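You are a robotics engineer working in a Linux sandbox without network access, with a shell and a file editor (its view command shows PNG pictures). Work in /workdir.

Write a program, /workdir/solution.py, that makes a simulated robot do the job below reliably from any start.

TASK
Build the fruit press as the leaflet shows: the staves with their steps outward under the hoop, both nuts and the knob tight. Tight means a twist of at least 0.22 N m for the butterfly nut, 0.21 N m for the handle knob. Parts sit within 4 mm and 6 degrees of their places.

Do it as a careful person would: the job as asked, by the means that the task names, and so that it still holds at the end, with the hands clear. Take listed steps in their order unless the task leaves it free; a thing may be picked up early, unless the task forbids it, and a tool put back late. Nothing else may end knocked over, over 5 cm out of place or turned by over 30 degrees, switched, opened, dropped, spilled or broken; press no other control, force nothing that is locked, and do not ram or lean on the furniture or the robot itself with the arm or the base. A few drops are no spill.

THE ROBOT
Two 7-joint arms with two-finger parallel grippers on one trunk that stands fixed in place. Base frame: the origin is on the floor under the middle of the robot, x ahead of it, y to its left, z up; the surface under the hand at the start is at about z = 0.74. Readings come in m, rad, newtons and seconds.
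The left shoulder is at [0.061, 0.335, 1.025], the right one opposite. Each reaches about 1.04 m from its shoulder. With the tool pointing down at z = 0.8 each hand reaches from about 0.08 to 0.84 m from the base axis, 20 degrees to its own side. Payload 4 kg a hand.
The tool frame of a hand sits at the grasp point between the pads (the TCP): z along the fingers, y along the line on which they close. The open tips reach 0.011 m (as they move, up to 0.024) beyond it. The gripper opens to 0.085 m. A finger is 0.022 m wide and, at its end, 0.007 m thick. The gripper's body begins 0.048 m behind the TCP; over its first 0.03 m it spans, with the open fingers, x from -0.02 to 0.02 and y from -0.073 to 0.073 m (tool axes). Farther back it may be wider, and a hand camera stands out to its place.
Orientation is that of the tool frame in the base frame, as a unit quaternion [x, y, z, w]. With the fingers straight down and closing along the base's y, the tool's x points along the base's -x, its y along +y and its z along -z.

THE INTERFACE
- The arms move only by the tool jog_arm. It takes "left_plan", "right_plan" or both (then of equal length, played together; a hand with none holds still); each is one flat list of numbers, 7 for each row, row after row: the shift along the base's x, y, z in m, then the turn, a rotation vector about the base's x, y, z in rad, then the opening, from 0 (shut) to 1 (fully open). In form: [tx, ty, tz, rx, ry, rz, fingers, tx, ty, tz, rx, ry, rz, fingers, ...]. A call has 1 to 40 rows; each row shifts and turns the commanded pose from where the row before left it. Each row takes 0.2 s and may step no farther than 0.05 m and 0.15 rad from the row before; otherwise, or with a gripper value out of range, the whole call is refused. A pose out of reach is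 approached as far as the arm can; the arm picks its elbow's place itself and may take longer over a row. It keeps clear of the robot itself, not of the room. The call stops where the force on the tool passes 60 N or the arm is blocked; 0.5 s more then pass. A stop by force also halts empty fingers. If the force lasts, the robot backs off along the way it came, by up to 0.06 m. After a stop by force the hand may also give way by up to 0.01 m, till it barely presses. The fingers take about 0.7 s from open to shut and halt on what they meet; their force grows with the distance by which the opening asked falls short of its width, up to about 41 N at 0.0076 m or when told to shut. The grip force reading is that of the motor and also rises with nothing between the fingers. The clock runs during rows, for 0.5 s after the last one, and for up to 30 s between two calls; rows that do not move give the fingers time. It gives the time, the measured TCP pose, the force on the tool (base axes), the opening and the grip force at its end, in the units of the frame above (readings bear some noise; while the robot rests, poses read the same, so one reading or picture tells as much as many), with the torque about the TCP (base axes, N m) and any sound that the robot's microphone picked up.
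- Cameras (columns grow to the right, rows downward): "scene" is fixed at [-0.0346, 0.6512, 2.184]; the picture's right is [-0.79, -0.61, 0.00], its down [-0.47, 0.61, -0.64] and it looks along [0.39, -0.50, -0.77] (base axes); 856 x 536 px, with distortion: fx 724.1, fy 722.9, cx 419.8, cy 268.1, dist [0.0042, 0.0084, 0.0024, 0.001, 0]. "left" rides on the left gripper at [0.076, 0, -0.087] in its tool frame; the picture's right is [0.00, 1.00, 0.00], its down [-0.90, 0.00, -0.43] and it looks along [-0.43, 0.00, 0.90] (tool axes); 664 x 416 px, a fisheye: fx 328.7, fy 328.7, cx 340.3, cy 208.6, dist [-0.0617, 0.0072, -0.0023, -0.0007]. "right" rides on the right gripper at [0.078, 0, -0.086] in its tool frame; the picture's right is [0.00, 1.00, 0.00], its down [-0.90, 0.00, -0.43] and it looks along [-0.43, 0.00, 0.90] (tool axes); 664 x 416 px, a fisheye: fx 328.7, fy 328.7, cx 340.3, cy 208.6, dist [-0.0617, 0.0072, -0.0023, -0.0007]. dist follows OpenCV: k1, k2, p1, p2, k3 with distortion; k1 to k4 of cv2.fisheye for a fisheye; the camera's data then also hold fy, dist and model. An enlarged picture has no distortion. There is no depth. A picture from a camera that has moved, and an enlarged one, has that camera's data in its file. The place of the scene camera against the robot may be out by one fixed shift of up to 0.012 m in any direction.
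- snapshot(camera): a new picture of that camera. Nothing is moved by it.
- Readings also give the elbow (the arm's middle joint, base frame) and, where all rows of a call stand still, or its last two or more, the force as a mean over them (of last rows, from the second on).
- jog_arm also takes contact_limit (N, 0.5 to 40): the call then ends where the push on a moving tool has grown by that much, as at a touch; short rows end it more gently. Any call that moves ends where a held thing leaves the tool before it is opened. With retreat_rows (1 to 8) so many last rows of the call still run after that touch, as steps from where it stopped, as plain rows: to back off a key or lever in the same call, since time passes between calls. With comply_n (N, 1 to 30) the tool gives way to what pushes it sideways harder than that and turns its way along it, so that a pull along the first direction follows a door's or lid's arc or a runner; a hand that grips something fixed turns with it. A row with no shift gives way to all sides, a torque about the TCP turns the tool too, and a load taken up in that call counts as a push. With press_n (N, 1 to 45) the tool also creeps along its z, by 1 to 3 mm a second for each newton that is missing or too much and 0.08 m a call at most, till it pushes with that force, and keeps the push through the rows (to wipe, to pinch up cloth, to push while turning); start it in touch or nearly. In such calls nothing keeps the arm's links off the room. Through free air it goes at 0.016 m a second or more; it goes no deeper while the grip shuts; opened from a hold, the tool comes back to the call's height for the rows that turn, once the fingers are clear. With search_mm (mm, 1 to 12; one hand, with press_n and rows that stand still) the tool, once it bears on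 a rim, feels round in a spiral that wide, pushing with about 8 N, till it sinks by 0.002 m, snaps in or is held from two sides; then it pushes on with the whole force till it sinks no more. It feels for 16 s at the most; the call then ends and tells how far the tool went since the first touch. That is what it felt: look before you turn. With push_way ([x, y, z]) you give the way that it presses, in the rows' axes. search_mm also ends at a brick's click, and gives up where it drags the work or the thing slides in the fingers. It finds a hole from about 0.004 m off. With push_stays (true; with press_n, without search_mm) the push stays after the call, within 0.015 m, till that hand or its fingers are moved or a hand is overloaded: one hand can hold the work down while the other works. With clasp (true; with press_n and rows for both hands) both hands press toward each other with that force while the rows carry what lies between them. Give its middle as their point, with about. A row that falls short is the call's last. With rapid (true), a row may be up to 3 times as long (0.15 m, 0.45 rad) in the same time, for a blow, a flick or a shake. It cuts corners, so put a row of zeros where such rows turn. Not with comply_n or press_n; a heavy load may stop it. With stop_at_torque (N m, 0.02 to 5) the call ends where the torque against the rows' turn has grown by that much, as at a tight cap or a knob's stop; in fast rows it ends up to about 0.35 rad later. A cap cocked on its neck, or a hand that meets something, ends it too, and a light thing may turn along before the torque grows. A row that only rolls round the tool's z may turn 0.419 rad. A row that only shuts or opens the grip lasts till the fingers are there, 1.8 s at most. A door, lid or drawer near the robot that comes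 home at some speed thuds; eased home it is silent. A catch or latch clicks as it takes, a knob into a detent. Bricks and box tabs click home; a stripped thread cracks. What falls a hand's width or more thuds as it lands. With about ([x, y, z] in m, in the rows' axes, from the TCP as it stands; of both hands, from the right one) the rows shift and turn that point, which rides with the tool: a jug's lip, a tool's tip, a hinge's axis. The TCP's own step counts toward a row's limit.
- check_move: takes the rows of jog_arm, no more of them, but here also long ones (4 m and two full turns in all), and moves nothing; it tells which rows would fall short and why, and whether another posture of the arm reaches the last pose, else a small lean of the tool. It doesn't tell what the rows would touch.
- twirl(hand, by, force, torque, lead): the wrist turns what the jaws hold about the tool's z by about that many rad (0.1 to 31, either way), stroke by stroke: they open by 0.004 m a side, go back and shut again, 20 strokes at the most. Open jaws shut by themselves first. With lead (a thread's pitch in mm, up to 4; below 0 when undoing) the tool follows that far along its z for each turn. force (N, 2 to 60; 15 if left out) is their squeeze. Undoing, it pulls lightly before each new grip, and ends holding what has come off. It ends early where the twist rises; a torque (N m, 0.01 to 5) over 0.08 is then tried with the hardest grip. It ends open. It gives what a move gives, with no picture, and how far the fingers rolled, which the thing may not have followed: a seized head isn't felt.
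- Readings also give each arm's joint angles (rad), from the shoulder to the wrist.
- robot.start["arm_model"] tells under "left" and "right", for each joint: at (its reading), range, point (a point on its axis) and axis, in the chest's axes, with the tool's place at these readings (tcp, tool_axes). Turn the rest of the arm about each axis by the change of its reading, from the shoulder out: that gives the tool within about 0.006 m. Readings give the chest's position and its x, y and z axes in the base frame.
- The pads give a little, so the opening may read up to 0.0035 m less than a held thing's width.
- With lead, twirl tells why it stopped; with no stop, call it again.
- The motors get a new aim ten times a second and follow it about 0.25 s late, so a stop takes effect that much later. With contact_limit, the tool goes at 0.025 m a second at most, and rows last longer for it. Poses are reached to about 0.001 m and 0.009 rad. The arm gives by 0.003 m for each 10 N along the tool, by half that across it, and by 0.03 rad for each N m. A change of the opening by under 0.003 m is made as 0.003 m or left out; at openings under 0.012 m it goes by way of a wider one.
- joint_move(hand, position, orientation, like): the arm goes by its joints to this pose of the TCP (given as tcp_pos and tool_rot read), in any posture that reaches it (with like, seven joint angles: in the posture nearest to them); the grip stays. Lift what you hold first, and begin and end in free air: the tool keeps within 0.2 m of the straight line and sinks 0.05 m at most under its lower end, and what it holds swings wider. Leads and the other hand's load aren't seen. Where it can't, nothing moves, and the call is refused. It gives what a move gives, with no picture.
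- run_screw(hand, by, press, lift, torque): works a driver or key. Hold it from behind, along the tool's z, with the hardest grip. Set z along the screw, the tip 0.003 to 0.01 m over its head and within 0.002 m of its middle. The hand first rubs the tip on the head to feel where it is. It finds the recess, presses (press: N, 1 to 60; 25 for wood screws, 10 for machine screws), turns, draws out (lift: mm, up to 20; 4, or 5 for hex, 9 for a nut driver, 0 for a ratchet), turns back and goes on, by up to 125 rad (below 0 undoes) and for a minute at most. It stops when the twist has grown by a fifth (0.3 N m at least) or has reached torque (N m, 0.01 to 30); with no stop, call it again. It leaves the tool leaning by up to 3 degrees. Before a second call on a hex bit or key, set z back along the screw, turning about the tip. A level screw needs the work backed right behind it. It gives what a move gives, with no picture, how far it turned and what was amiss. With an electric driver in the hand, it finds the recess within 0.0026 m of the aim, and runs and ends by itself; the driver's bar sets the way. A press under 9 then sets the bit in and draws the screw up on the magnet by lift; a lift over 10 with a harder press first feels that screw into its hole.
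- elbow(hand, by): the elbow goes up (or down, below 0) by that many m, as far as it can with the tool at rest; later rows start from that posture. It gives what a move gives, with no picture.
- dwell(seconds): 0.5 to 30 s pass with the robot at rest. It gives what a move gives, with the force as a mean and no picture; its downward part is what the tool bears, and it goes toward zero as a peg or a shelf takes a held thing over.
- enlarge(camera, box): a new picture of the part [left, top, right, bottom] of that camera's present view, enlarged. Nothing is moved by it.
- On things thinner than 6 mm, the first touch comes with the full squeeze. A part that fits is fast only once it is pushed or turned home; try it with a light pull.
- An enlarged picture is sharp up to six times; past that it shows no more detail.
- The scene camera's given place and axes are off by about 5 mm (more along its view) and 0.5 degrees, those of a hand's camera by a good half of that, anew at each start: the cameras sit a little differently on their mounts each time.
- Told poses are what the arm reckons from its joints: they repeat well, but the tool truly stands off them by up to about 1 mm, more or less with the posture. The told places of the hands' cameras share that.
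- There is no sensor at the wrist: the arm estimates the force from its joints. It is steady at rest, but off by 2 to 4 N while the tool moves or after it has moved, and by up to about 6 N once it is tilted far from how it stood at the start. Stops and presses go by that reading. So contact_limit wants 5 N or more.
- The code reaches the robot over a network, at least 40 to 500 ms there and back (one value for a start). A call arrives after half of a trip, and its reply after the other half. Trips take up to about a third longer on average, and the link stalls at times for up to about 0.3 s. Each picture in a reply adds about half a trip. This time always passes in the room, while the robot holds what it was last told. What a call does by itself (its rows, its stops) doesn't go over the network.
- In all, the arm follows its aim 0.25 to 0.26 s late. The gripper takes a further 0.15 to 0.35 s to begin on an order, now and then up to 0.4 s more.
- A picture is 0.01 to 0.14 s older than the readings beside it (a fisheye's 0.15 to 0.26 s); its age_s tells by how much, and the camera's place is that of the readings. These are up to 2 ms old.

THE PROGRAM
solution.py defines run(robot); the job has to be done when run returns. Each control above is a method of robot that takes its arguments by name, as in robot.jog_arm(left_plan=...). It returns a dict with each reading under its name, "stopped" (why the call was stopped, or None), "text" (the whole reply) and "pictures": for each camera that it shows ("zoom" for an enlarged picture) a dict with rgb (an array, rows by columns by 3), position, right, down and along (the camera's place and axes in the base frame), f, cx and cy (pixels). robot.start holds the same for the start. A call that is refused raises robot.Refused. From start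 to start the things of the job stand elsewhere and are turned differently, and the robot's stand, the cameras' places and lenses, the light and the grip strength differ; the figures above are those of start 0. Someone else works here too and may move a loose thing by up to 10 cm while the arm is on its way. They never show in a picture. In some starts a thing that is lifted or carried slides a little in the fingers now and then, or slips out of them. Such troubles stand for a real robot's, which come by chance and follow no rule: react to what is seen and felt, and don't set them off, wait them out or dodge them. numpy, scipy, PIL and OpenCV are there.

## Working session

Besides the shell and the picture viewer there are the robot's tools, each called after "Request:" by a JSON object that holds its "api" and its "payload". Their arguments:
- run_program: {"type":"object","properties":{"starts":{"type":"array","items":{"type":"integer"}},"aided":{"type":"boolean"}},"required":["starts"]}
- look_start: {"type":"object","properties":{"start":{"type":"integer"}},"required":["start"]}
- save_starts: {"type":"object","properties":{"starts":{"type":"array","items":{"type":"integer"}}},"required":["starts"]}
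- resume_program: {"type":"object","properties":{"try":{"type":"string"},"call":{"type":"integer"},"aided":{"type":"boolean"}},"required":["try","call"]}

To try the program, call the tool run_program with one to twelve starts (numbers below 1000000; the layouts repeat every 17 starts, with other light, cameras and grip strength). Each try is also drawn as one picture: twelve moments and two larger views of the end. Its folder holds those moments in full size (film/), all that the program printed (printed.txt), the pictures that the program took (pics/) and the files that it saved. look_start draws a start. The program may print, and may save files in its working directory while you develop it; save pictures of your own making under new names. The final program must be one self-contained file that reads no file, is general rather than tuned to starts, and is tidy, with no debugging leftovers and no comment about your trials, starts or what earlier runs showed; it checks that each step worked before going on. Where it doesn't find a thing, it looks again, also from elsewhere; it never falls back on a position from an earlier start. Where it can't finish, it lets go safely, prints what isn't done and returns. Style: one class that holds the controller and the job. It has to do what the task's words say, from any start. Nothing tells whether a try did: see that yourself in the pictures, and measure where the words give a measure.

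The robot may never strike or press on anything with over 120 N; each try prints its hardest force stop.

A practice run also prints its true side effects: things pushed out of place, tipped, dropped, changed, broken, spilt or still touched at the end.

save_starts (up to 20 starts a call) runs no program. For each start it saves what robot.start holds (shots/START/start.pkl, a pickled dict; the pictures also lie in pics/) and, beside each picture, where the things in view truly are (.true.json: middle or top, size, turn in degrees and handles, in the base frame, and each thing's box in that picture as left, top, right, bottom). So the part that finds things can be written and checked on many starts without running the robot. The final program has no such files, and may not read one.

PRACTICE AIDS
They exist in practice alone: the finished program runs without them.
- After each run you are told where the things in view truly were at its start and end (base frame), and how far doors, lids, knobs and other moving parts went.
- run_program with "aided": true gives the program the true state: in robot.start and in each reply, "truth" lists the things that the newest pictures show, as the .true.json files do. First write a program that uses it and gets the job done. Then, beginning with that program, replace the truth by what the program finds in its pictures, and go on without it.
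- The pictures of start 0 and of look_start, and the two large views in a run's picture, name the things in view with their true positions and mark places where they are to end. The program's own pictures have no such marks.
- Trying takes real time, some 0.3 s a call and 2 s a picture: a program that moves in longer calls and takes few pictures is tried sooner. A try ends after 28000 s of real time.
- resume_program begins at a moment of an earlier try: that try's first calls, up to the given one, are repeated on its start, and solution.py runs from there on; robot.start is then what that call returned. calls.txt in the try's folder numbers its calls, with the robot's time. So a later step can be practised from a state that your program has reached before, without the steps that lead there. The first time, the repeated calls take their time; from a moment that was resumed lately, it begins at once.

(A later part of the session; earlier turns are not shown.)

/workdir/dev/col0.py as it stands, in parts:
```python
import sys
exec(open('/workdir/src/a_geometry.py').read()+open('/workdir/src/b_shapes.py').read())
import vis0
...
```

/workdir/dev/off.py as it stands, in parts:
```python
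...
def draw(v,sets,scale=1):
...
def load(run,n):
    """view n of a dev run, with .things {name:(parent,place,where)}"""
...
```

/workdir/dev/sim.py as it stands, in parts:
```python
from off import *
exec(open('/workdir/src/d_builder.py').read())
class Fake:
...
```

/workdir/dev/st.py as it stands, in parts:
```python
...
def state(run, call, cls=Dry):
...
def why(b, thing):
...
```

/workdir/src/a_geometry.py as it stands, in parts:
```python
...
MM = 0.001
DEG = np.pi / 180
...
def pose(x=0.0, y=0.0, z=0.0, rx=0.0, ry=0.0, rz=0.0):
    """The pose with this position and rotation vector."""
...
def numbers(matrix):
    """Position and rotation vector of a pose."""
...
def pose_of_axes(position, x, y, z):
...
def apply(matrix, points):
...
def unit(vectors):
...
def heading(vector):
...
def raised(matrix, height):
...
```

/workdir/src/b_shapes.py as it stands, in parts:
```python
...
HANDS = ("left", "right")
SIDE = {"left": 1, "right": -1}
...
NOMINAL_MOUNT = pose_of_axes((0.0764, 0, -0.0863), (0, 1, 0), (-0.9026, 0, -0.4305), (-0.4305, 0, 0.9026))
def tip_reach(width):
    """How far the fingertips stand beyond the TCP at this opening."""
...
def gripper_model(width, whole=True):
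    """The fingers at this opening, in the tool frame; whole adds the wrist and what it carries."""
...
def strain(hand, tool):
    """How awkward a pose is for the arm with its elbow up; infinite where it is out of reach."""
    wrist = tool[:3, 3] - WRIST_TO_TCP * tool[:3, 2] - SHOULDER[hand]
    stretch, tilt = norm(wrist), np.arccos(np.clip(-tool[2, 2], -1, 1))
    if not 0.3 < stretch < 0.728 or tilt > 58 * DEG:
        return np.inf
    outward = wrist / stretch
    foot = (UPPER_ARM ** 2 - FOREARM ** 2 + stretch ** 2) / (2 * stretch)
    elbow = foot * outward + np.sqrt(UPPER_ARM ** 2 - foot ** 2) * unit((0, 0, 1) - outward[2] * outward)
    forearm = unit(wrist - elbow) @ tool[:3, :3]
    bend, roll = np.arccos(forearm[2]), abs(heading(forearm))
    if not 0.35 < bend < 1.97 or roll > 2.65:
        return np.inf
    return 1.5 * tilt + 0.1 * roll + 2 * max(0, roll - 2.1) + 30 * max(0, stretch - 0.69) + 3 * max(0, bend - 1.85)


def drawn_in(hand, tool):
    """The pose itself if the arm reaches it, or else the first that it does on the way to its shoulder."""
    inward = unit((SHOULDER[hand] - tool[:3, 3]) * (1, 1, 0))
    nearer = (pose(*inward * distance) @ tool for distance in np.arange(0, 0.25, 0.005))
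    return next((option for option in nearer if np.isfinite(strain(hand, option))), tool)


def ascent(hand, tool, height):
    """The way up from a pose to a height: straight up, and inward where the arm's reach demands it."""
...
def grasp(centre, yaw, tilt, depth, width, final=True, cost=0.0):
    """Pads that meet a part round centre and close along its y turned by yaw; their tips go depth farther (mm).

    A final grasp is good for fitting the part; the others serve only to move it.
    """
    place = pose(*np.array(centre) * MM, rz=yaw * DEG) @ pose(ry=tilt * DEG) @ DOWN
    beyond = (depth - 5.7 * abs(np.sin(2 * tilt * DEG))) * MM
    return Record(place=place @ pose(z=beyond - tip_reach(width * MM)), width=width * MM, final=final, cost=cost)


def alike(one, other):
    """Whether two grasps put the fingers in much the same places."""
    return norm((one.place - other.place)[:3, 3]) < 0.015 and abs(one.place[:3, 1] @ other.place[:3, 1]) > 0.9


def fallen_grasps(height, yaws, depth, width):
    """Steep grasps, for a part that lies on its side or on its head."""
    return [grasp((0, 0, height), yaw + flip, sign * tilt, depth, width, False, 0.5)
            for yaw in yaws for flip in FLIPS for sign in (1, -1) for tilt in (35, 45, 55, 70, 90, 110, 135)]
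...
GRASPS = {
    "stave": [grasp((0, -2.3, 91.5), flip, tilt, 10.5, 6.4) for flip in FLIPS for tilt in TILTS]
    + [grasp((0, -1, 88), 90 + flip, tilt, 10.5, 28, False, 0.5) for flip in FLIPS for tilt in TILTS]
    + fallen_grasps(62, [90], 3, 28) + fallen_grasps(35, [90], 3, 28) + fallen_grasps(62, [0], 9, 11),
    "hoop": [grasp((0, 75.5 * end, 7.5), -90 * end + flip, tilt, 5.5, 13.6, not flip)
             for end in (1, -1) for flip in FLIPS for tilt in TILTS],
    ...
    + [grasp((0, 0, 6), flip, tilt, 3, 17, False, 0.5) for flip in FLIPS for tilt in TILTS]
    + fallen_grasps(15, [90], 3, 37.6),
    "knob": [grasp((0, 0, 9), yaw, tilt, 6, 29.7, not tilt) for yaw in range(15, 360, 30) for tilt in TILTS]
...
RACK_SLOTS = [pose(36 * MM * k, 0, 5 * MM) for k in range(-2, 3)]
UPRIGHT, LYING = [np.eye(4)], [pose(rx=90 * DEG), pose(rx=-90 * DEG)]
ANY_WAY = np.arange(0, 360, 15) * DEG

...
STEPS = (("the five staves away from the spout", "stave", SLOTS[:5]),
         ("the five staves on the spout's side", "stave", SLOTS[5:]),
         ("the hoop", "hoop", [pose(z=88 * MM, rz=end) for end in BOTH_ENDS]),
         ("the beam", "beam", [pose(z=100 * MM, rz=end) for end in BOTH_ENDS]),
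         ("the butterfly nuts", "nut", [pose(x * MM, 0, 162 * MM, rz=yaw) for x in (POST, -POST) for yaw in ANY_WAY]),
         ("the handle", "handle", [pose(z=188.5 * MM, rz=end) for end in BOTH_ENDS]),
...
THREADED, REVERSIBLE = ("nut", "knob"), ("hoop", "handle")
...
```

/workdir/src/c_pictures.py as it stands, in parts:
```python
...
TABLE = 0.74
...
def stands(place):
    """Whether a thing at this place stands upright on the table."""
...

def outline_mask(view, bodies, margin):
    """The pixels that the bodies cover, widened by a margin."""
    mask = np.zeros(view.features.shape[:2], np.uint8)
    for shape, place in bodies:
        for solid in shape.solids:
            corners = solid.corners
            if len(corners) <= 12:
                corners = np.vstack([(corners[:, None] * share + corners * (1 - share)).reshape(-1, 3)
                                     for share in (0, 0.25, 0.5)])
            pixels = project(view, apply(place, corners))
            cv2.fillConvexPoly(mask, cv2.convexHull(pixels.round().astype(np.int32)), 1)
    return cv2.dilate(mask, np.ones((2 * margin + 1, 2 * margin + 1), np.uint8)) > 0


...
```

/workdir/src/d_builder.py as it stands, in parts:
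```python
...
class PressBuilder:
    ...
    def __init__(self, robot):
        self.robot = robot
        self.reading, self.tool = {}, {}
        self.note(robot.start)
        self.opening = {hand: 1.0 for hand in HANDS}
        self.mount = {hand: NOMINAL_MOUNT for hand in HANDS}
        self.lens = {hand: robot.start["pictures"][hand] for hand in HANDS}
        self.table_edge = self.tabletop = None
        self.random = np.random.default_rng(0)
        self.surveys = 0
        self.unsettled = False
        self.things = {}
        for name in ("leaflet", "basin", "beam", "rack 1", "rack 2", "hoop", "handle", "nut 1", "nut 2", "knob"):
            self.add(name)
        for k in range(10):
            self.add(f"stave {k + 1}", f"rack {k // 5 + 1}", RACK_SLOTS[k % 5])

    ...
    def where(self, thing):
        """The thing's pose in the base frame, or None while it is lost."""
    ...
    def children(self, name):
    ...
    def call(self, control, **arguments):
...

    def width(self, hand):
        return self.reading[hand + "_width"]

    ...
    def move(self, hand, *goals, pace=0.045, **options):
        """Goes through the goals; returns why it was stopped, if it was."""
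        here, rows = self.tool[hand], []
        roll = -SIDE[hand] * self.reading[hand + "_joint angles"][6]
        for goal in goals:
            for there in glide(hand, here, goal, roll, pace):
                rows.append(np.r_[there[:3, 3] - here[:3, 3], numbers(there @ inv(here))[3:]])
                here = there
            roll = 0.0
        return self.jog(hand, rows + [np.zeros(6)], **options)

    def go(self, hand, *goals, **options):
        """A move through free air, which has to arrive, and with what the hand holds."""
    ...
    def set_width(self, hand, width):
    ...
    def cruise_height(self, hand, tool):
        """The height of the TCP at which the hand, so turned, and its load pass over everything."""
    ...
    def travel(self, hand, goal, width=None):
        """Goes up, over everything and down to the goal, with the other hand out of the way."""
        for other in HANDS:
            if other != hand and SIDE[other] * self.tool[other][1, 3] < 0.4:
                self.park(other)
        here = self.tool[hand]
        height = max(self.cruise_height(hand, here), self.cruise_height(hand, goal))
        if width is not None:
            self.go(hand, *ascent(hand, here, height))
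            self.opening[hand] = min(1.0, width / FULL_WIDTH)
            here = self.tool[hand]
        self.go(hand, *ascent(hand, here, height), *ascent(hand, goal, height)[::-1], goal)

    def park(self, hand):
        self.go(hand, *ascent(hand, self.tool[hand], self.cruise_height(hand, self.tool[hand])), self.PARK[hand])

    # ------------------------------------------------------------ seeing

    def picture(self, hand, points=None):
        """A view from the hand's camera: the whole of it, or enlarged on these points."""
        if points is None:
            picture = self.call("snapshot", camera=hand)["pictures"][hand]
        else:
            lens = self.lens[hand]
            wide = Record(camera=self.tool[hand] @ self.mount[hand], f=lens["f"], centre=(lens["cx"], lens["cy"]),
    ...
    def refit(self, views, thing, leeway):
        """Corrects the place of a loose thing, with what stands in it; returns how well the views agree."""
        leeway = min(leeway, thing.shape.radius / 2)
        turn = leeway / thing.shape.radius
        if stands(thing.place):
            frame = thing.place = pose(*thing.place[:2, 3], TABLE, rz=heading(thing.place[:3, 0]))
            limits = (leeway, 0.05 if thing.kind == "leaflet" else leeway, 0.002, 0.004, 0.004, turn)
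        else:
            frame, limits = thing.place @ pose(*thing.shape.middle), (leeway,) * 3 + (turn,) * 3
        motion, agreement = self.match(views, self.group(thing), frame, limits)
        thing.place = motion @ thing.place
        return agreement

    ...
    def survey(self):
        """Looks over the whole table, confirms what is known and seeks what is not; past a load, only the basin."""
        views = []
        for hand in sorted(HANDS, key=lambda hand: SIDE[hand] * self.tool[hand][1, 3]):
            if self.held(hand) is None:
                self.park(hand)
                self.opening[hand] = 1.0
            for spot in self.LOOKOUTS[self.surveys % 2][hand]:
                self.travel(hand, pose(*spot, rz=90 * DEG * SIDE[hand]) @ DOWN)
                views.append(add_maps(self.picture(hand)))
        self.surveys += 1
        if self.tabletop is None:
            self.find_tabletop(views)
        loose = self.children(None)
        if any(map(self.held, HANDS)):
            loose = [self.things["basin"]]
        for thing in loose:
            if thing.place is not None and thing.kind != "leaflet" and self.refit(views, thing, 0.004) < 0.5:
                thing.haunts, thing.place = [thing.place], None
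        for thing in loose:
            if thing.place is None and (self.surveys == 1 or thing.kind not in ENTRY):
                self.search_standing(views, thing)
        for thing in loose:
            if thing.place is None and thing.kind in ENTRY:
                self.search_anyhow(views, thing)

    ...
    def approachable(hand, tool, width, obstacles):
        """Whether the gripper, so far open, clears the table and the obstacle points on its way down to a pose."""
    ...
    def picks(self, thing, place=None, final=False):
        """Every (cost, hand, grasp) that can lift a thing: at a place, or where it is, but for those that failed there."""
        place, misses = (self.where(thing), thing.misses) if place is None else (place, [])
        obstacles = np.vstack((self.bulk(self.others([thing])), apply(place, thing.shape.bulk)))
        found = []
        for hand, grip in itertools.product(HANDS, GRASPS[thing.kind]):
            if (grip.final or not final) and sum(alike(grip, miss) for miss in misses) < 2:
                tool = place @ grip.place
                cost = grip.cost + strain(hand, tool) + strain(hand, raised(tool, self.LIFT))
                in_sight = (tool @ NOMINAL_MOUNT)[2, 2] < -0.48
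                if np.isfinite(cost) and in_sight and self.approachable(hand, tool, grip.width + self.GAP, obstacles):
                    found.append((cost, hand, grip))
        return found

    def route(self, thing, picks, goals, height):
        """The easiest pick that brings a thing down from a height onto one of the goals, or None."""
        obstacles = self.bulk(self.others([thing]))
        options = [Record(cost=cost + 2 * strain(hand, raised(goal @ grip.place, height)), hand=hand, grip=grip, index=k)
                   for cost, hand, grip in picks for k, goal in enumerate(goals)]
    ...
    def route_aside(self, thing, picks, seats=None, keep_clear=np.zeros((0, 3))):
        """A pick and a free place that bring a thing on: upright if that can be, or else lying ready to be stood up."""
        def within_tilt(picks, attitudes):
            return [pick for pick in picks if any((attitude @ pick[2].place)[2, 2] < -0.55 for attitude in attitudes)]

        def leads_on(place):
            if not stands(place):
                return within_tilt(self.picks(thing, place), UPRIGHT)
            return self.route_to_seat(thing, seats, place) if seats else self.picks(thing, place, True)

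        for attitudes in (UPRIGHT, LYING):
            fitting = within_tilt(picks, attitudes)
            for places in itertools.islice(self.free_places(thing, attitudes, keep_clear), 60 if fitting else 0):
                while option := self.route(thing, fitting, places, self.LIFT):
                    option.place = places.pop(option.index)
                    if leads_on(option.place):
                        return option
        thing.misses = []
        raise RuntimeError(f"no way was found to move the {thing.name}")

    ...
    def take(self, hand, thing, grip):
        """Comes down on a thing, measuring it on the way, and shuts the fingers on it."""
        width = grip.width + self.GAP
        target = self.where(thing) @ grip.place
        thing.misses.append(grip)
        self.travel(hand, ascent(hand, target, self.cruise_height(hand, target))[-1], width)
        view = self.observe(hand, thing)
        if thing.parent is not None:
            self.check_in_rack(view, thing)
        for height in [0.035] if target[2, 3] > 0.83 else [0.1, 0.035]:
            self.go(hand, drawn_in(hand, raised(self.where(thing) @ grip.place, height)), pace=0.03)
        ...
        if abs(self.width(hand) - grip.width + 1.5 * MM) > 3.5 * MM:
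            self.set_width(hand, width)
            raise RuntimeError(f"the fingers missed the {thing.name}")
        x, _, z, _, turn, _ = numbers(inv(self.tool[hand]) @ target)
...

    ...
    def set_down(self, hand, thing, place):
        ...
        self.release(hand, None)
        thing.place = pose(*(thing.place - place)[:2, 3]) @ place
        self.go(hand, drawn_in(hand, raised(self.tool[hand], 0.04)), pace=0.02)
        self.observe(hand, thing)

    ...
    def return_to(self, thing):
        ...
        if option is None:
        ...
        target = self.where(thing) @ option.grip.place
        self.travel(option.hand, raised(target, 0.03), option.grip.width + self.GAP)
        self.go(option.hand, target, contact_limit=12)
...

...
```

```bash
cd /workdir/dev; grep -n "SETBACK\|ANYHOW\|DROP" ../runs/031_start7/log.txt | tail -12 | cut -c1-200;  grep -n "SETBACK\|ANYHOW\|DROP" ../runs/031_start2/log.txt | head -30 | cut -c1-200; python3 - <<'E'
from st import *
b = state('031_start7', -1)
for t in b.children(None):
    if t.place is not None and not stands(t.place): print(t.name, numbers(t.place).round(4), t.place[:3,:3], len(t.misses)); why(b, t); print(len(b.picks(t)))
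E
```

```text
538:    SETBACK the nut 1 left the fingers
553:    ANYHOW nut 1 [ 0.556 -0.347  0.744] [0.66 0.66 0.52 0.5  0.24] [ 0.561 -0.338  0.746 -0.319 -1.977  1.626]
564:    SETBACK the nut 2 is not where it was
579:    ANYHOW nut 2 [ 0.422 -0.07   0.75 ] [0.64 0.64 0.62 0.28 0.27] [ 0.422 -0.069  0.738  0.    -0.    -1.27 ]
611:    SETBACK no way was found to move the nut 1
623:    SETBACK no way was found to move the nut 1
635:    SETBACK no way was found to move the nut 1
647:    SETBACK no way was found to move the nut 1
659:    SETBACK no way was found to move the nut 1
671:    SETBACK no way was found to move the nut 1
683:    SETBACK no way was found to move the nut 1
695:    SETBACK no way was found to move the nut 1
97:DROP stave 7 0.7 [0.662 0.117 0.933]
100:    SETBACK the stave 7 left the fingers
115:    ANYHOW stave 7 [0.678 0.184 0.75 ] [0.59 0.56 0.53 0.51 0.5 ] [ 0.685  0.132  0.744 -1.569 -0.091  0.09 ]
312:DROP stave 3 0.46 [0.627 0.129 0.933]
315:    SETBACK the stave 3 left the fingers
330:    ANYHOW stave 3 [ 0.366 -0.503  0.792] [] False
334:    ANYHOW stave 3 [0.637 0.176 0.797] [0.42 0.42 0.4  0.37 0.36] [ 0.624  0.118  0.758 -0.709  0.973  1.395]
338:    ANYHOW stave 3 [0.629 0.127 0.984] [0.54 0.49 0.48 0.48 0.48] [ 0.635  0.153  0.811 -1.659 -1.346 -0.957]
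353:    ANYHOW stave 3 [0.634 0.174 0.795] [0.45 0.43 0.42 0.4  0.37] [ 0.63   0.111  0.744 -0.934  0.217  0.155]
358:    ANYHOW stave 3 [ 0.379 -0.493  0.792] [] False
362:    ANYHOW stave 3 [ 0.377 -0.558  0.803] [] False
371:    SETBACK the stave 4 is not in its rack
386:    ANYHOW stave 3 [0.638 0.217 0.794] [0.44 0.37 0.37 0.35 0.35] [ 0.642  0.24   0.816  1.329 -1.513  0.964]
390:    ANYHOW stave 3 [0.636 0.175 0.797] [0.41 0.4  0.4  0.37 0.37] [ 0.627  0.134  0.776 -0.805  0.882  1.198]
394:    ANYHOW stave 3 [0.629 0.127 0.984] [0.48 0.46 0.42 0.42 0.42] [ 0.625  0.144  0.752 -0.724 -0.975 -2.105]
400:    ANYHOW stave 4 [0.636 0.218 0.796] [0.46 0.38 0.38 0.36 0.34] [ 0.638  0.216  0.746 -0.018  0.028  1.425]
415:    ANYHOW stave 3 [ 0.399 -0.628  0.8  ] [] False
419:    ANYHOW stave 3 [ 0.391 -0.593  0.832] [] False
423:    ANYHOW stave 3 [0.635 0.174 0.795] [0.44 0.41 0.36 0.36 0.36] [ 0.641  0.219  0.837  1.583 -1.978  0.681]
430:    ANYHOW stave 4 [ 0.397 -0.487  0.787] [] False
434:    ANYHOW stave 4 [0.638 0.214 0.796] [0.48 0.39 0.37 0.35 0.34] [ 0.638  0.211  0.745 -0.019  0.017  1.45 ]
438:    ANYHOW stave 4 [0.355 0.427 0.769] [] False
441:    SETBACK no way was found to move the stave 7
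456:    ANYHOW stave 3 [0.654 0.207 0.781] [0.39 0.37 0.36 0.36 0.34] [ 0.63   0.142  0.768 -0.814 -0.744 -1.579]
460:    ANYHOW stave 3 [0.652 0.252 0.791] [0.46 0.45 0.42 0.39 0.39] [ 0.635  0.139  0.768 -0.967  0.734  0.937]
464:    ANYHOW stave 3 [0.629 0.129 0.985] [0.48 0.47 0.46 0.44 0.42] [ 0.649  0.22   0.84   2.171  1.721 -0.822]
470:    ANYHOW stave 4 [0.636 0.219 0.796] [0.42 0.39 0.38 0.36 0.36] [ 0.638  0.212  0.745 -0.005  0.     1.441]
485:    ANYHOW stave 3 [ 0.345 -0.57   0.811] [] False
489:    ANYHOW stave 3 [0.632 0.175 0.796] [0.42 0.41 0.4  0.39 0.38] [ 0.629  0.141  0.766 -0.65   0.85   1.376]
494:    ANYHOW stave 3 [ 0.362 -0.615  0.817] [] False
nut 1 [ 0.56 -0.34  0.75 -0.3  -2.24  1.48] [[-0.88 -0.06 -0.47]
 [ 0.41  0.4  -0.82]
 [ 0.24 -0.91 -0.33]] 0
right w 0.0376 tilt 56 gtilt 55 at [ -0. -21.  30.] strain 1.54 sight -0.16 low -22.8 appr False
right w 0.0376 tilt 42 gtilt 70 at [ -0. -22.  23.] strain 1.19 sight -0.4 low -6.8 appr False
right w 0.0376 tilt 24 gtilt 90 at [ -0. -20.  15.] strain 0.77 sight -0.68 low -7.2 appr False
right w 0.0376 tilt 14 gtilt 110 at [ -0. -22.   7.] strain 0.54 sight -0.88 low -1.8 appr False
right w 0.0376 tilt 28 gtilt 135 at [ -0. -18.  -3.] strain 1.14 sight -0.97 low -2.5 appr False
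right w 0.0376 tilt 56 gtilt 55 at [ -0. -21.  30.] strain 2.32 sight -0.85 low -7.8 appr False
right w 0.0376 tilt 42 gtilt 70 at [ -0. -22.  23.] strain 1.42 sight -0.94 low -6.0 appr False
right w 0.0376 tilt 24 gtilt 90 at [ -0. -20.  15.] strain 0.8 sight -0.97 low -7.1 appr False
right w 0.0376 tilt 14 gtilt 110 at [ -0. -22.   7.] strain 0.49 sight -0.88 low -1.8 appr False
right w 0.0376 tilt 28 gtilt 135 at [ -0. -18.  -3.] strain 0.84 sight -0.62 low -2.5 appr False
0
```

View /workdir/runs/031_start2/film.png

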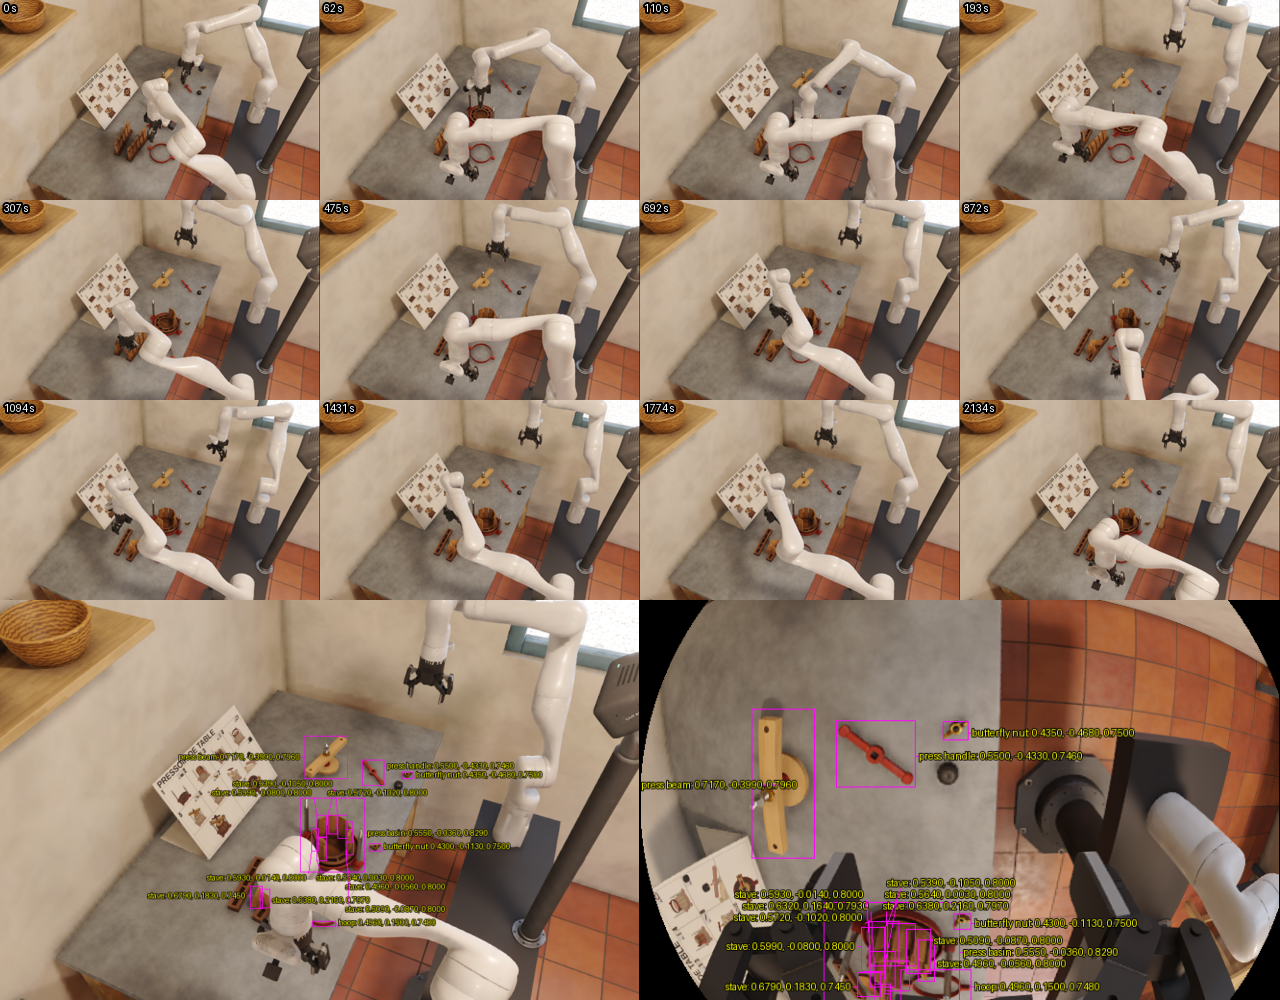

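```bash
cd /workdir/dev; sed -n 540,554p ../runs/031_start7/log.txt | cut -c1-150; python3 - <<'E'
from st import *
import re
b = state('031_start7', -1); t=b.things['nut 1']
ims=[]
for f in sorted(glob.glob('/workdir/runs/031_start7/v*.pkl')):
    p=pickle.load(open(f,'rb'))
    if p.get('model')!='fisheye' and p['things']['nut 1'][1] is None and p['call']>400:
        v=load('/workdir/runs/031_start7', int(f[-7:-4])); print(f); ims.append(draw(v,[([(t.shape,t.place)],[])]))
cv2.imwrite('/tmp/a.png', np.hstack(ims[:3]))
E
```

```text
#429 t853 jog_a r n1  [0.5634, -0.324, 0.8478] F [-1.0, -0.2, -0.2] w 0.0 q7 0.934 el 1.34 
#430 t860 jog_a r n31  [0.4196, -0.4808, 1.0791] F [-0.7, 0.2, 0.2] w 0.0 q7 -1.173 el 1.44 
#431 t865 jog_a r n14  [0.6111, -0.1393, 1.0296] F [-0.7, 0.0, -0.1] w 0.0851 q7 -1.962 el 1.35 
#433 t868 jog_a r n11  [0.4201, -0.3004, 1.0602] F [-1.5, 0.6, 0.3] w 0.0851 q7 -1.676 el 1.44 
#435 t872 jog_a r n11  [0.5997, -0.4806, 1.0495] F [-1.9, 0.3, 0.3] w 0.0851 q7 -1.323 el 1.37 
#437 t874 jog_a l n3  [0.4196, 0.4795, 1.08] F [-2.1, -0.1, 0.3] w 0.0851 q7 -1.346 el 1.43 
#438 t877 jog_a l n15  [0.6099, 0.1006, 1.0302] F [-0.6, -0.2, -0.5] w 0.0851 q7 -2.19 el 1.32 
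#440 t881 jog_a l n11  [0.4199, 0.2504, 1.0603] F [-1.0, 0.6, 0.0] w 0.0851 q7 -1.962 el 1.44 
#442 t884 jog_a l n11  [0.5998, 0.4209, 1.0503] F [-0.8, 0.4, -0.5] w 0.0851 q7 -1.649 el 1.36 
SEARCH nut 1 views 144 149
#444 t891 jog_a r n8  [0.5545, -0.3968, 0.9901] F [-1.2, 0.9, 0.6] w 0.0851 q7 -1.491 el 1.39 
#447 t896 jog_a r n17  [0.6064, -0.3486, 0.9903] F [-0.8, 0.5, 0.2] w 0.0851 q7 -0.175 el 1.36 
#450 t901 jog_a r n17  [0.5579, -0.2973, 0.9902] F [0.0, 0.2, 0.9] w 0.0851 q7 1.105 el 1.37 
    ANYHOW nut 1 [ 0.556 -0.347  0.744] [0.66 0.66 0.52 0.5  0.24] [ 0.561 -0.338  0.746 -0.319 -1.977  1.626]
  took 24
/workdir/runs/031_start7/v151.pkl
/workdir/runs/031_start7/v153.pkl
/workdir/runs/031_start7/v155.pkl
```

View /tmp/a.png

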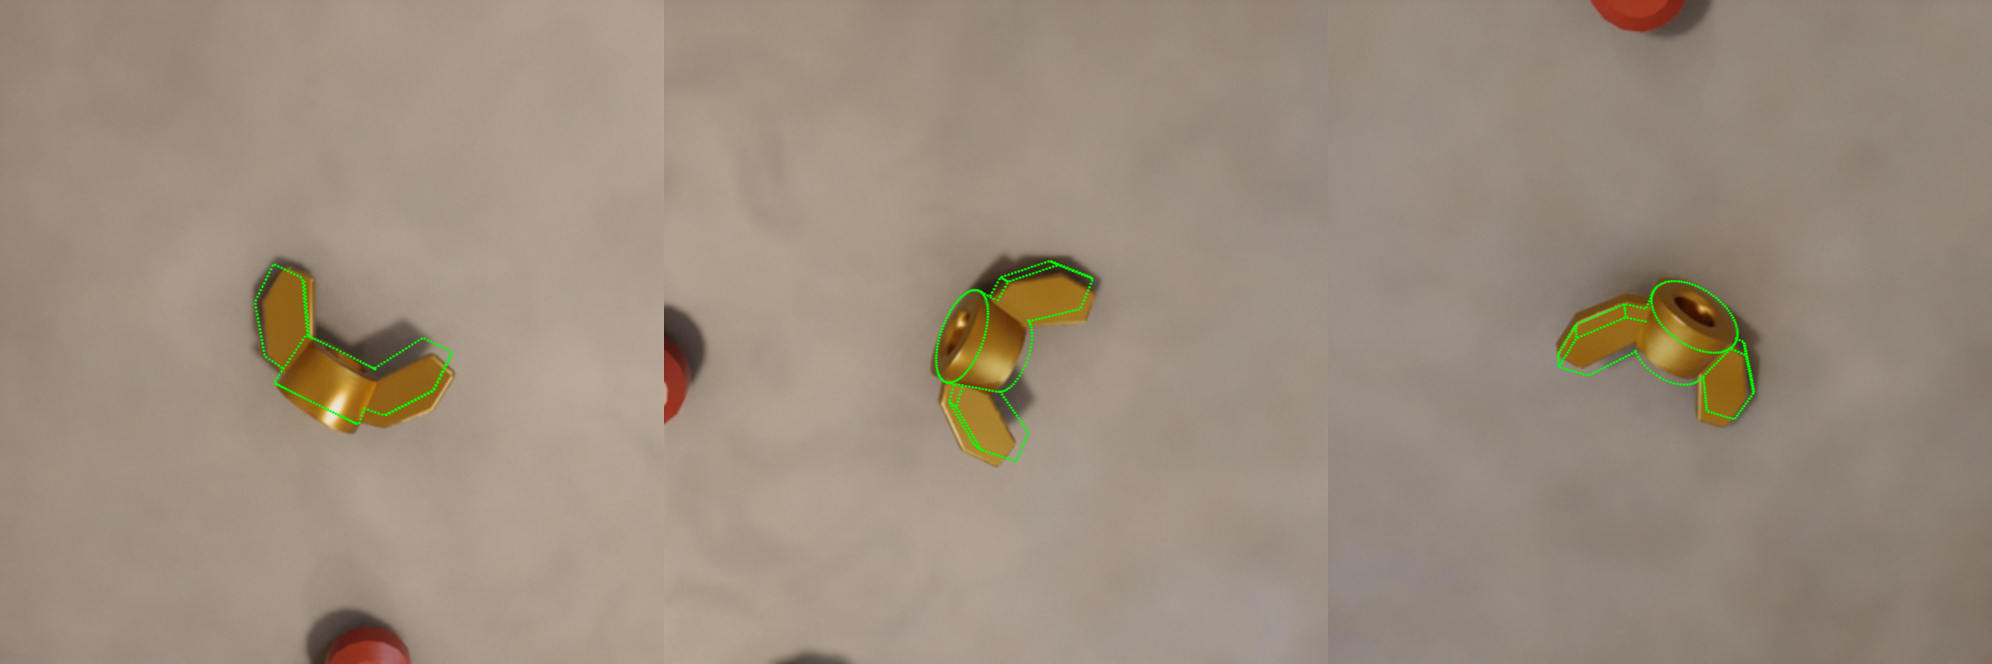

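```bash
cd /workdir; cp -r src /tmp/src_031; python3 - <<'E'
import re
def sub(path, old, new, n=1):
    s=open(path).read(); assert s.count(old)==n, (old, s.count(old)); open(path,'w').write(s.replace(old,new))
B='src/b_shapes.py'; D='src/d_builder.py'
sub(B,'''    forearm = unit(wrist - elbow) @ tool[:3, :3]
    bend, roll = np.arccos(forearm[2]), abs(heading(forearm))
    if not 0.35 < bend < 1.97 or roll > 2.65:
        return np.inf
''','''    forearm = unit(wrist - elbow) @ tool[:3, :3]
    bend, roll = np.arccos(forearm[2]), abs(heading(forearm))
    bent_down = np.cross(unit(wrist - elbow), tool[:3, 2]) @ unit(np.cross((0, 0, 1), outward))
    if bent_down < 0.33 or bend > 1.97 or roll > 2.65:
        return np.inf
''')
sub(B,'''def drawn_in(hand, tool):''','''def tool_at(arm, angles):
    """The pose of an arm's tool, in the chest's frame, at these joint angles."""
    place = np.eye(4)
    for point, axis, turn in zip(np.array(arm["point"]), np.array(arm["axis"]), angles - arm["at"]):
        place = place @ pose(*point, *axis * turn) @ pose(*-point)
    return place @ pose_of_axes(arm["tcp"], *arm["tool_axes"])


def drawn_in(hand, tool):''')
sub(B,'''    return Record(place=place @ pose(z=beyond - tip_reach(width * MM)), width=width * MM, final=final, cost=cost)

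''','''    return Record(place=place @ pose(z=beyond - tip_reach(width * MM)), width=width * MM, final=final, cost=cost)


def off_the_table(place, grip):
    """A grasp on a part at this place, lifted as far as the fingertips need to clear the table."""
    tool = place @ grip.place
    lift = max(0.0, TABLE + 1.5 * MM - apply(tool, gripper_model(round(grip.width, 3)).bulk)[:, 2].min())
    return Record(place=inv(place) @ raised(tool, lift), width=grip.width, final=grip.final and lift < MM,
                  cost=grip.cost + (200 * lift if lift < 6 * MM else np.inf))

''')
sub(D,'''        self.lens = {hand''','''        self.posture = {}
        self.lens = {hand''')
sub(D,'''    def width(self, hand):
''','''    def angles(self, hand):
        return np.array(self.reading[hand + "_joint angles"])

    def width(self, hand):
''')
sub(D,'''self.reading[hand + "_joint angles"][6]''','''self.angles(hand)[6]''')
sub(D,'''            if other != hand and SIDE[other] * self.tool[other][1, 3] < 0.4:
                self.park(other)
''','''            if other != hand and SIDE[other] * self.tool[other][1, 3] < 0.4 or self.angles(other)[5] < 0:
                self.park(other)
''')
sub(D,'''    def park(self, hand):
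        self.go(hand, *ascent(hand, self.tool[hand], self.cruise_height(hand, self.tool[hand])), self.PARK[hand])
''','''    def park(self, hand):
        """Takes the hand aside; there an arm whose wrist has flipped over is led back to its first posture."""
        self.go(hand, *ascent(hand, self.tool[hand], self.cruise_height(hand, self.tool[hand])), self.PARK[hand])
        posture = self.posture.setdefault(hand, self.angles(hand))
        if np.abs(self.angles(hand) - posture).max() > 1:
            for angles in np.linspace(self.angles(hand), posture, 6)[1:]:
                tool = pose(*self.reading["chest position"]) @ tool_at(self.robot.start["arm_model"][hand], angles)
                self.call("joint_move", hand=hand, position=tool[:3, 3].tolist(), like=angles.tolist(),
                          orientation=Rotation.from_matrix(tool[:3, :3]).as_quat().tolist())
            self.go(hand, self.PARK[hand])
''')
sub(D,'''            if thing.place is not None and thing.kind != "leaflet" and self.refit(views, thing, 0.004) < 0.5:
                thing.haunts, thing.place = [thing.place], None
''','''            known = thing.place
            if known is not None and thing.kind != "leaflet" and self.refit(views, thing, 0.004) < 0.5:
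                thing.haunts, thing.place = [known], None
            elif thing.views:
                thing.place = known
''')
sub(D,'''        for hand, grip in itertools.product(HANDS, GRASPS[thing.kind]):
            if (grip.final or not final) and sum(alike(grip, miss) for miss in misses) < 2:
                tool = place @ grip.place
                cost = grip.cost + strain(hand, tool) + strain(hand, raised(tool, self.LIFT))
                in_sight = (tool @ NOMINAL_MOUNT)[2, 2] < -0.48
                if np.isfinite(cost) and in_sight and self.approachable(hand, tool, grip.width + self.GAP, obstacles):
                    found.append((cost, hand, grip))
        return found
''','''        for hand, grip in itertools.product(HANDS, GRASPS[thing.kind]):
            grip = off_the_table(place, grip)
            tool = place @ grip.place
            cost = grip.cost + strain(hand, tool) + strain(hand, raised(tool, self.LIFT))
            in_sight = (tool @ NOMINAL_MOUNT)[2, 2] < -0.48
            if (np.isfinite(cost) and in_sight and (grip.final or not final)
                    and sum(alike(grip, miss) for miss in misses) < 2):
                for grip.opening, risk in ((grip.width + self.GAP, 0), (grip.width + 8 * MM, 1.5)):
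                    if self.approachable(hand, tool, grip.opening, obstacles):
                        found.append((cost + risk, hand, grip))
                        break
        return found
''')
sub(D,'''        width = grip.width + self.GAP
        target = self.where(thing) @ grip.place
''','''        target = self.where(thing) @ grip.place
''')
sub(D,'''self.cruise_height(hand, target))[-1], width)''','''self.cruise_height(hand, target))[-1], grip.opening)''')
sub(D,'''            self.set_width(hand, width)
            raise''','''            self.set_width(hand, grip.opening)
            raise''')
sub(D,'''option.grip.width + self.GAP)''','''option.grip.opening)''')
E
python3 -c "
import pickle; s=pickle.load(open('shots/0/start.pkl','rb')); print([k for k in s]); print(s.get('chest position'))"
cd dev; (cp -r /workdir/src /tmp/src_new; time python3 sim.py) 2>&1 | cut -c1-260
```

```text
['stopped', 'text', 'time', 'left_tcp_pos', 'left_tool_rot', 'left_contact_force', 'left_moment', 'left_width', 'left_gripper_force', 'left_joint angles', 'left_elbow', 'right_tcp_pos', 'right_tool_rot', 'right_contact_force', 'right_moment', 'right_width', 'right_gripper_force', 'right_joint angles', 'right_elbow', 'chest position', 'chest axes', 'pictures', 'arm_model']
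[0.0, 0.0002, 1.0247]
The press is built.
0 edge 0.39  [hoop r ->[0.48 0.1 ]] <drag [-0.18  0.08] L0.609 R0.510> sR25 sR25 sR18 sR12 sL sL sL sL sL [stave 10 l ->[0.63 0.31]] sL hR bR nR nR hR kR 3.9
The press is built.
1 edge 0.40  [handle r ->[ 0.52 -0.26]] <drag [-0.16  0.05] L0.612 R0.529> sL25 sL18 sL12 sL6 sL sL sL sL sL sL hL bR nR nR hR kR 4.4
The press is built.
2 edge 0.39  <drag [-0.07  0.07] L0.598 R0.564> sL12 sL sL sL sL sL sL sL sL sL hR bR nR [nut 2 l ->[ 0.51 -0.17]] nR hR kR 4.2
The press is built.
3 edge 0.34  [nut 2 r ->[0.4  0.01]] <drag [-0.13  0.03] L0.612 R0.486> sL6 sL sL sL sL sL sL sL sR sL hR bR nL nR hR kR 4.5
The press is built.
4 edge 0.36  <drag [-0.12  0.  ] L0.510 R0.584> sL6 sL sL sL sL sL sL sL sL sL hR bR nR nL hR25 kR 3.7
The press is built.
5 edge 0.34  sL sL sL sL sL sL sL sL sL sL hR bR nR nL hR kR 3.3
The press is built.
6 edge 0.42  <drag [-0.09  0.  ] L0.615 R0.585> sL sL sL sL sL sL sL sL sL sL hL bR nR nR hR kR 3.7
The press is built.
7 edge 0.41  <drag [-0.04 -0.01] L0.610 R0.581> sL sL sL sL sL sL sL sL sL sL hR bR nL nR hR kR 3.5
The press is built.
8 edge 0.34  <drag [-0.05  0.04] L0.610 R0.482> sL sL sL sL sL sL sL sL sR sR hR bR nR nR hR kR 4.6
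The press is built.
9 edge 0.33  sL sL sL sL sL sL sL sL sL sL hR bR nR nL hR kR 3.4
The press is built.
10 edge 0.37  <drag [-0.07  0.03] L0.615 R0.614> sL sL sL sL sL sL sL sL sL sL hL bR12 nR nR hR kR 3.4
The press is built.
11 edge 0.33  <drag [-0.14  0.04] L0.573 R0.491> sL sL sL sL sL sL sL sL sL sL hR bR nL nR hL kR 4.6
The press is built.
12 edge 0.34  <drag [-0.1  -0.04] L0.576 R0.573> sL sL sL sL sL sL sL sL sL sL hR bR nL nL hR kR 3.6
The press is built.
13 edge 0.43  [handle r ->[ 0.52 -0.2 ]] [nut 1 r ->[0.49 0.1 ]] <drag [-0.11 -0.05] L0.607 R0.569> sL sL sL sL sL sL sL sL sL sL hL bR nR nR hR kR 4.1
The press is built.
14 edge 0.33  sL sL sL sL sL sL sL sR sR sL hL bR nR nR hR kR 4.0
The press is built.
15 edge 0.38  <drag [-0.07 -0.01] L0.604 R0.572> sL sL sL sL sL sL sL sL sL sL hL bR nR nR hR kR 3.7
The press is built.
16 edge 0.33  sL sL sL sL sL sL sL sL sL sL hR bR nR nR hR kR 3.7

real	1m6.795s
user	1m7.414s
sys	0m0.052s
```

```bash
cd /workdir/dev; python3 - <<'E'
from st import *
b = state('031_start7', -1); t=b.things['nut 1']
for P in (pose(0.561,-0.338,0.746,-0.319,-1.977,1.626), pose(0.561,-0.338,0.7485)@pose(rz=2.6)@pose(rx=110*DEG)):
  for yaw in range(0,360,60):
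    t.place=pose(*P[:3,3],rz=yaw*DEG)@pose(*-P[:3,3])@P; t.misses=[]
    ps=b.picks(t)
    try: o=b.route_aside(t, ps, seats=STEPS[4][2]); r=(o.hand, round(o.cost,2), round(np.arccos(-o.grip.place[2,2])/DEG), numbers(o.place).round(2), stands(o.place))
    except RuntimeError as e: r=e
    print(t.place[2,:3], len(ps), sorted({round(np.arccos(-p[2].place[2,2])/DEG) for p in ps}), r)
b = state('031_start2', -1); t=b.things['stave 7']; print(numbers(t.place)); t.place=pose(0.685,0.132,0.744,-1.569,-0.091,0.09)
ps=b.picks(t); print(len(ps)); o=b.route_aside(t, ps, seats=STEPS[1][2]); print(o.hand, round(o.cost,2), round(np.arccos(-o.grip.place[2,2])/DEG), numbers(o.place).round(2), stands(o.place))
b = state('031_start12', 303); t=b.things['stave 6']
ps=b.picks(t); print(len(ps)); o=b.route_aside(t, ps, seats=STEPS[1][2]); print(o.hand, round(o.cost,2), round(np.arccos(-o.grip.place[2,2])/DEG), numbers(o.place).round(2), stands(o.place))
E
```

```text
[ 0.26 -0.96 -0.11] 2 [110] ('right', np.float64(3.71), 110, array([ 0.57, -0.35,  0.75, -1.21, -1.21,  1.21]), np.False_)
[ 0.26 -0.96 -0.11] 2 [110] ('right', np.float64(3.84), 110, array([ 0.57, -0.35,  0.75, -1.21, -1.21,  1.21]), np.False_)
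[ 0.26 -0.96 -0.11] 2 [110] ('right', np.float64(4.02), 110, array([ 0.55, -0.34,  0.75, -0.52,  1.93, -1.93]), np.False_)
[ 0.26 -0.96 -0.11] 0 [] no way was found to move the nut 1
[ 0.26 -0.96 -0.11] 1 [110] ('right', np.float64(3.57), 110, array([ 0.57, -0.35,  0.75, -1.21, -1.21,  1.21]), np.False_)
[ 0.26 -0.96 -0.11] 1 [110] ('right', np.float64(3.56), 110, array([ 0.57, -0.35,  0.75, -1.21, -1.21,  1.21]), np.False_)
[ 0.    0.94 -0.34] 8 [55, 70, 90, 110, 135] ('right', np.float64(2.1), 110, array([ 0.57, -0.35,  0.75,  1.21, -1.21, -1.21]), np.False_)
[ 0.    0.94 -0.34] 7 [90, 110, 135] ('right', np.float64(1.77), 110, array([ 0.57, -0.35,  0.75,  1.21, -1.21, -1.21]), np.False_)
[ 0.    0.94 -0.34] 4 [55, 70, 110, 135] ('right', np.float64(1.55), 110, array([ 0.57, -0.35,  0.75,  1.21, -1.21, -1.21]), np.False_)
[ 0.    0.94 -0.34] 6 [90, 110, 135] ('right', np.float64(1.76), 110, array([ 0.57, -0.35,  0.75,  1.21, -1.21, -1.21]), np.False_)
[ 0.    0.94 -0.34] 9 [55, 70, 90, 110, 135] ('right', np.float64(2.0), 110, array([ 0.57, -0.35,  0.75,  1.21, -1.21, -1.21]), np.False_)
[ 0.    0.94 -0.34] 2 [90, 110] ('right', np.float64(1.91), 110, array([ 0.55, -0.34,  0.75,  1.53,  0.41,  0.41]), np.False_)
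[ 0.68  0.13  0.75 -1.61 -0.09  0.09]
0Traceback (most recent call last):
  File "<stdin>", line 11, in <module>
  File "<string>", line 502, in route_aside
RuntimeError: no way was found to move the stave 7
```

```bash
cd /workdir; cat > dev/ed.py <<'E'
A='/workdir/src/a_geometry.py'; B='/workdir/src/b_shapes.py'; C='/workdir/src/c_pictures.py'; D='/workdir/src/d_builder.py'
def sub(path, old, new, n=1):
    s=open(path).read(); assert s.count(old)==n, (old, s.count(old)); open(path,'w').write(s.replace(old,new))
E
cd dev; python3 - <<'E'
from ed import *
sub(B,'''UPRIGHT, LYING = [np.eye(4)], [pose(rx=90 * DEG), pose(rx=-90 * DEG)]
''','''UPRIGHT, LEANING, LYING = ([pose(rx=angle * DEG) for angle in angles] for angles in ((0,), (28, -28), (90, -90)))
''')
sub(C,'''def outline_mask(''','''def settled(place):
    """Where a part that is let go at this place comes to rest: one that leans only a little rights itself."""
    return pose(*place[:2, 3], TABLE, rz=heading(place[:3, 0])) if place[2, 2] > 0.8 else place


def outline_mask(''')
sub(D,'''            frame = thing.place = pose(*thing.place[:2, 3], TABLE, rz=heading(thing.place[:3, 0]))
''','''            frame = thing.place = settled(thing.place)
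''')
sub(D,'''        for attitudes in (UPRIGHT, LYING):
''','''        for attitudes in (UPRIGHT, LEANING, LYING) if thing.kind in THREADED else (UPRIGHT, LYING):
''')
sub(D,'''                    if leads_on(option.place):''','''                    if leads_on(settled(option.place)):''')
sub(D,'''        thing.place = pose(*(thing.place - place)[:2, 3]) @ place
''','''        thing.place = settled(pose(*(thing.place - place)[:2, 3]) @ place)
''')
E
python3 - <<'E'
from st import *
b = state('031_start7', -1); t=b.things['nut 1']
for P in (pose(0.561,-0.338,0.746,-0.319,-1.977,1.626), pose(0.561,-0.338,0.7485)@pose(rz=2.6)@pose(rx=110*DEG)):
  for yaw in range(0,360,60):
    t.place=pose(*P[:3,3],rz=yaw*DEG)@pose(*-P[:3,3])@P; t.misses=[]
    ps=b.picks(t); t0=time.time()
    try: o=b.route_aside(t, ps, seats=STEPS[4][2]); r=(o.hand, round(o.cost,2), round(np.arccos(-o.grip.place[2,2])/DEG), numbers(o.place).round(2), round(np.arccos(o.place[2,2])/DEG))
    except RuntimeError as e: r=e
    print(t.place[2,:3], len(ps), sorted({round(np.arccos(-p[2].place[2,2])/DEG) for p in ps}), r, round(time.time()-t0,1))
b = state('031_start12', 303); t=b.things['stave 6']
ps=b.picks(t); print(len(ps)); o=b.route_aside(t, ps, seats=STEPS[1][2]); print(o.hand, round(o.cost,2), round(np.arccos(-o.grip.place[2,2])/DEG), numbers(o.place).round(2), stands(o.place))
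E
```

```text
[ 0.26 -0.96 -0.11] 2 [110] ('right', np.float64(3.71), 110, array([ 0.57, -0.35,  0.75, -1.21, -1.21,  1.21]), 90) 0.0
[ 0.26 -0.96 -0.11] 2 [110] ('right', np.float64(3.84), 110, array([ 0.57, -0.35,  0.75, -1.21, -1.21,  1.21]), 90) 0.0
[ 0.26 -0.96 -0.11] 2 [110] ('right', np.float64(4.02), 110, array([ 0.55, -0.34,  0.75, -0.52,  1.93, -1.93]), 90) 0.0
[ 0.26 -0.96 -0.11] 0 [] no way was found to move the nut 1 0.0
[ 0.26 -0.96 -0.11] 1 [110] ('right', np.float64(3.57), 110, array([ 0.57, -0.35,  0.75, -1.21, -1.21,  1.21]), 90) 0.0
[ 0.26 -0.96 -0.11] 1 [110] ('right', np.float64(3.56), 110, array([ 0.57, -0.35,  0.75, -1.21, -1.21,  1.21]), 90) 0.0
[ 0.    0.94 -0.34] 8 [55, 70, 90, 110, 135] ('right', np.float64(7.81), 70, array([ 0.56, -0.35,  0.74,  0.17, -0.64, -2.55]), 28) 0.2
[ 0.    0.94 -0.34] 7 [90, 110, 135] ('right', np.float64(1.77), 110, array([ 0.57, -0.35,  0.75,  1.21, -1.21, -1.21]), 90) 0.0
[ 0.    0.94 -0.34] 4 [55, 70, 110, 135] ('left', np.float64(7.91), 70, array([ 0.56, -0.35,  0.74,  0.49,  0.  ,  0.  ]), 28) 0.2
[ 0.    0.94 -0.34] 6 [90, 110, 135] ('right', np.float64(1.76), 110, array([ 0.57, -0.35,  0.75,  1.21, -1.21, -1.21]), 90) 0.0
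[ 0.    0.94 -0.34] 9 [55, 70, 90, 110, 135] ('right', np.float64(7.78), 70, array([ 0.56, -0.35,  0.74,  0.17, -0.64, -2.55]), 28) 0.2
[ 0.    0.94 -0.34] 2 [90, 110] ('right', np.float64(1.91), 110, array([ 0.55, -0.34,  0.75,  1.53,  0.41,  0.41]), 90) 0.0
3
left 4.37 110 [0.65 0.11 0.75 0.   2.22 2.22] False
```

```bash
cd /workdir/dev; python3 - <<'E'
from ed import *
sub(B,'''    + fallen_grasps(15, [90], 3, 37.6),''','''    + fallen_grasps(15, [75, 90, 105], 3, 37.4),''')
E
python3 - <<'E'
from st import *
b = state('031_start7', -1); t=b.things['nut 1']
for P in (pose(0.561,-0.338,0.746,-0.319,-1.977,1.626),):
  for yaw in range(0,360,30):
    t.place=pose(*P[:3,3],rz=yaw*DEG)@pose(*-P[:3,3])@P; t.misses=[]
    ps=b.picks(t); t0=time.time()
    try: o=b.route_aside(t, ps, seats=STEPS[4][2]); r=(o.hand, round(o.cost,2), round(np.arccos(-o.grip.place[2,2])/DEG), numbers(o.place).round(2), round(np.arccos(o.place[2,2])/DEG))
    except RuntimeError as e: r=e
    print(t.place[2,:3], len(ps), sorted({round(np.arccos(-p[2].place[2,2])/DEG) for p in ps}), r, round(time.time()-t0,1))
print((apply(t.place,t.shape.points)[:,2].min()-TABLE)*1000)
E
```

```text
[ 0.26 -0.96 -0.11] 9 [70, 90, 110, 135] ('right', np.float64(5.95), 70, array([ 0.56, -0.35,  0.74, -0.48, -0.13,  0.51]), 28) 0.1
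[ 0.26 -0.96 -0.11] 14 [45, 55, 70, 90, 110, 135] ('right', np.float64(8.44), 45, array([ 0.56, -0.35,  0.74,  0.  ,  0.  ,  0.52]), 0) 0.0
[ 0.26 -0.96 -0.11] 12 [45, 55, 70, 90, 110] ('right', np.float64(8.35), 45, array([ 0.56, -0.35,  0.74,  0.  ,  0.  ,  0.52]), 0) 0.0
[ 0.26 -0.96 -0.11] 9 [70, 90, 110, 135] ('right', np.float64(5.55), 70, array([ 0.55, -0.35,  0.74, -0.48,  0.13, -0.51]), 28) 0.0
[ 0.26 -0.96 -0.11] 6 [70, 90, 110, 135] ('right', np.float64(5.48), 70, array([ 0.55, -0.35,  0.74, -0.48,  0.13, -0.51]), 28) 0.0
[ 0.26 -0.96 -0.11] 3 [70, 90] ('right', np.float64(5.53), 70, array([ 0.55, -0.35,  0.74, -0.48,  0.13, -0.51]), 28) 0.0
[ 0.26 -0.96 -0.11] 11 [45, 55, 70, 90, 110] ('right', np.float64(10.22), 45, array([ 0.56, -0.35,  0.74,  0.  ,  0.  ,  0.52]), 0) 0.0
[ 0.26 -0.96 -0.11] 12 [70, 90, 110, 135] ('right', np.float64(5.6), 70, array([ 0.56, -0.35,  0.74, -0.29, -0.51,  2.05]), 28) 0.0
[ 0.26 -0.96 -0.11] 10 [70, 90, 110, 135] ('right', np.float64(5.03), 70, array([ 0.56, -0.35,  0.74, -0.29, -0.51,  2.05]), 28) 0.0
[ 0.26 -0.96 -0.11] 8 [70, 90, 110] ('left', np.float64(5.43), 70, array([ 0.56, -0.35,  0.74, -0.17, -0.64,  2.55]), 28) 0.0
[ 0.26 -0.96 -0.11] 5 [45, 55, 90, 110] ('left', np.float64(7.09), 45, array([ 0.56, -0.35,  0.74, -0.  , -0.  , -2.09]), 0) 0.0
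[ 0.26 -0.96 -0.11] 5 [90, 110] ('right', np.float64(2.63), 110, array([ 0.57, -0.35,  0.75, -1.21, -1.21,  1.21]), 90) 0.1
-2.911511134497502
```

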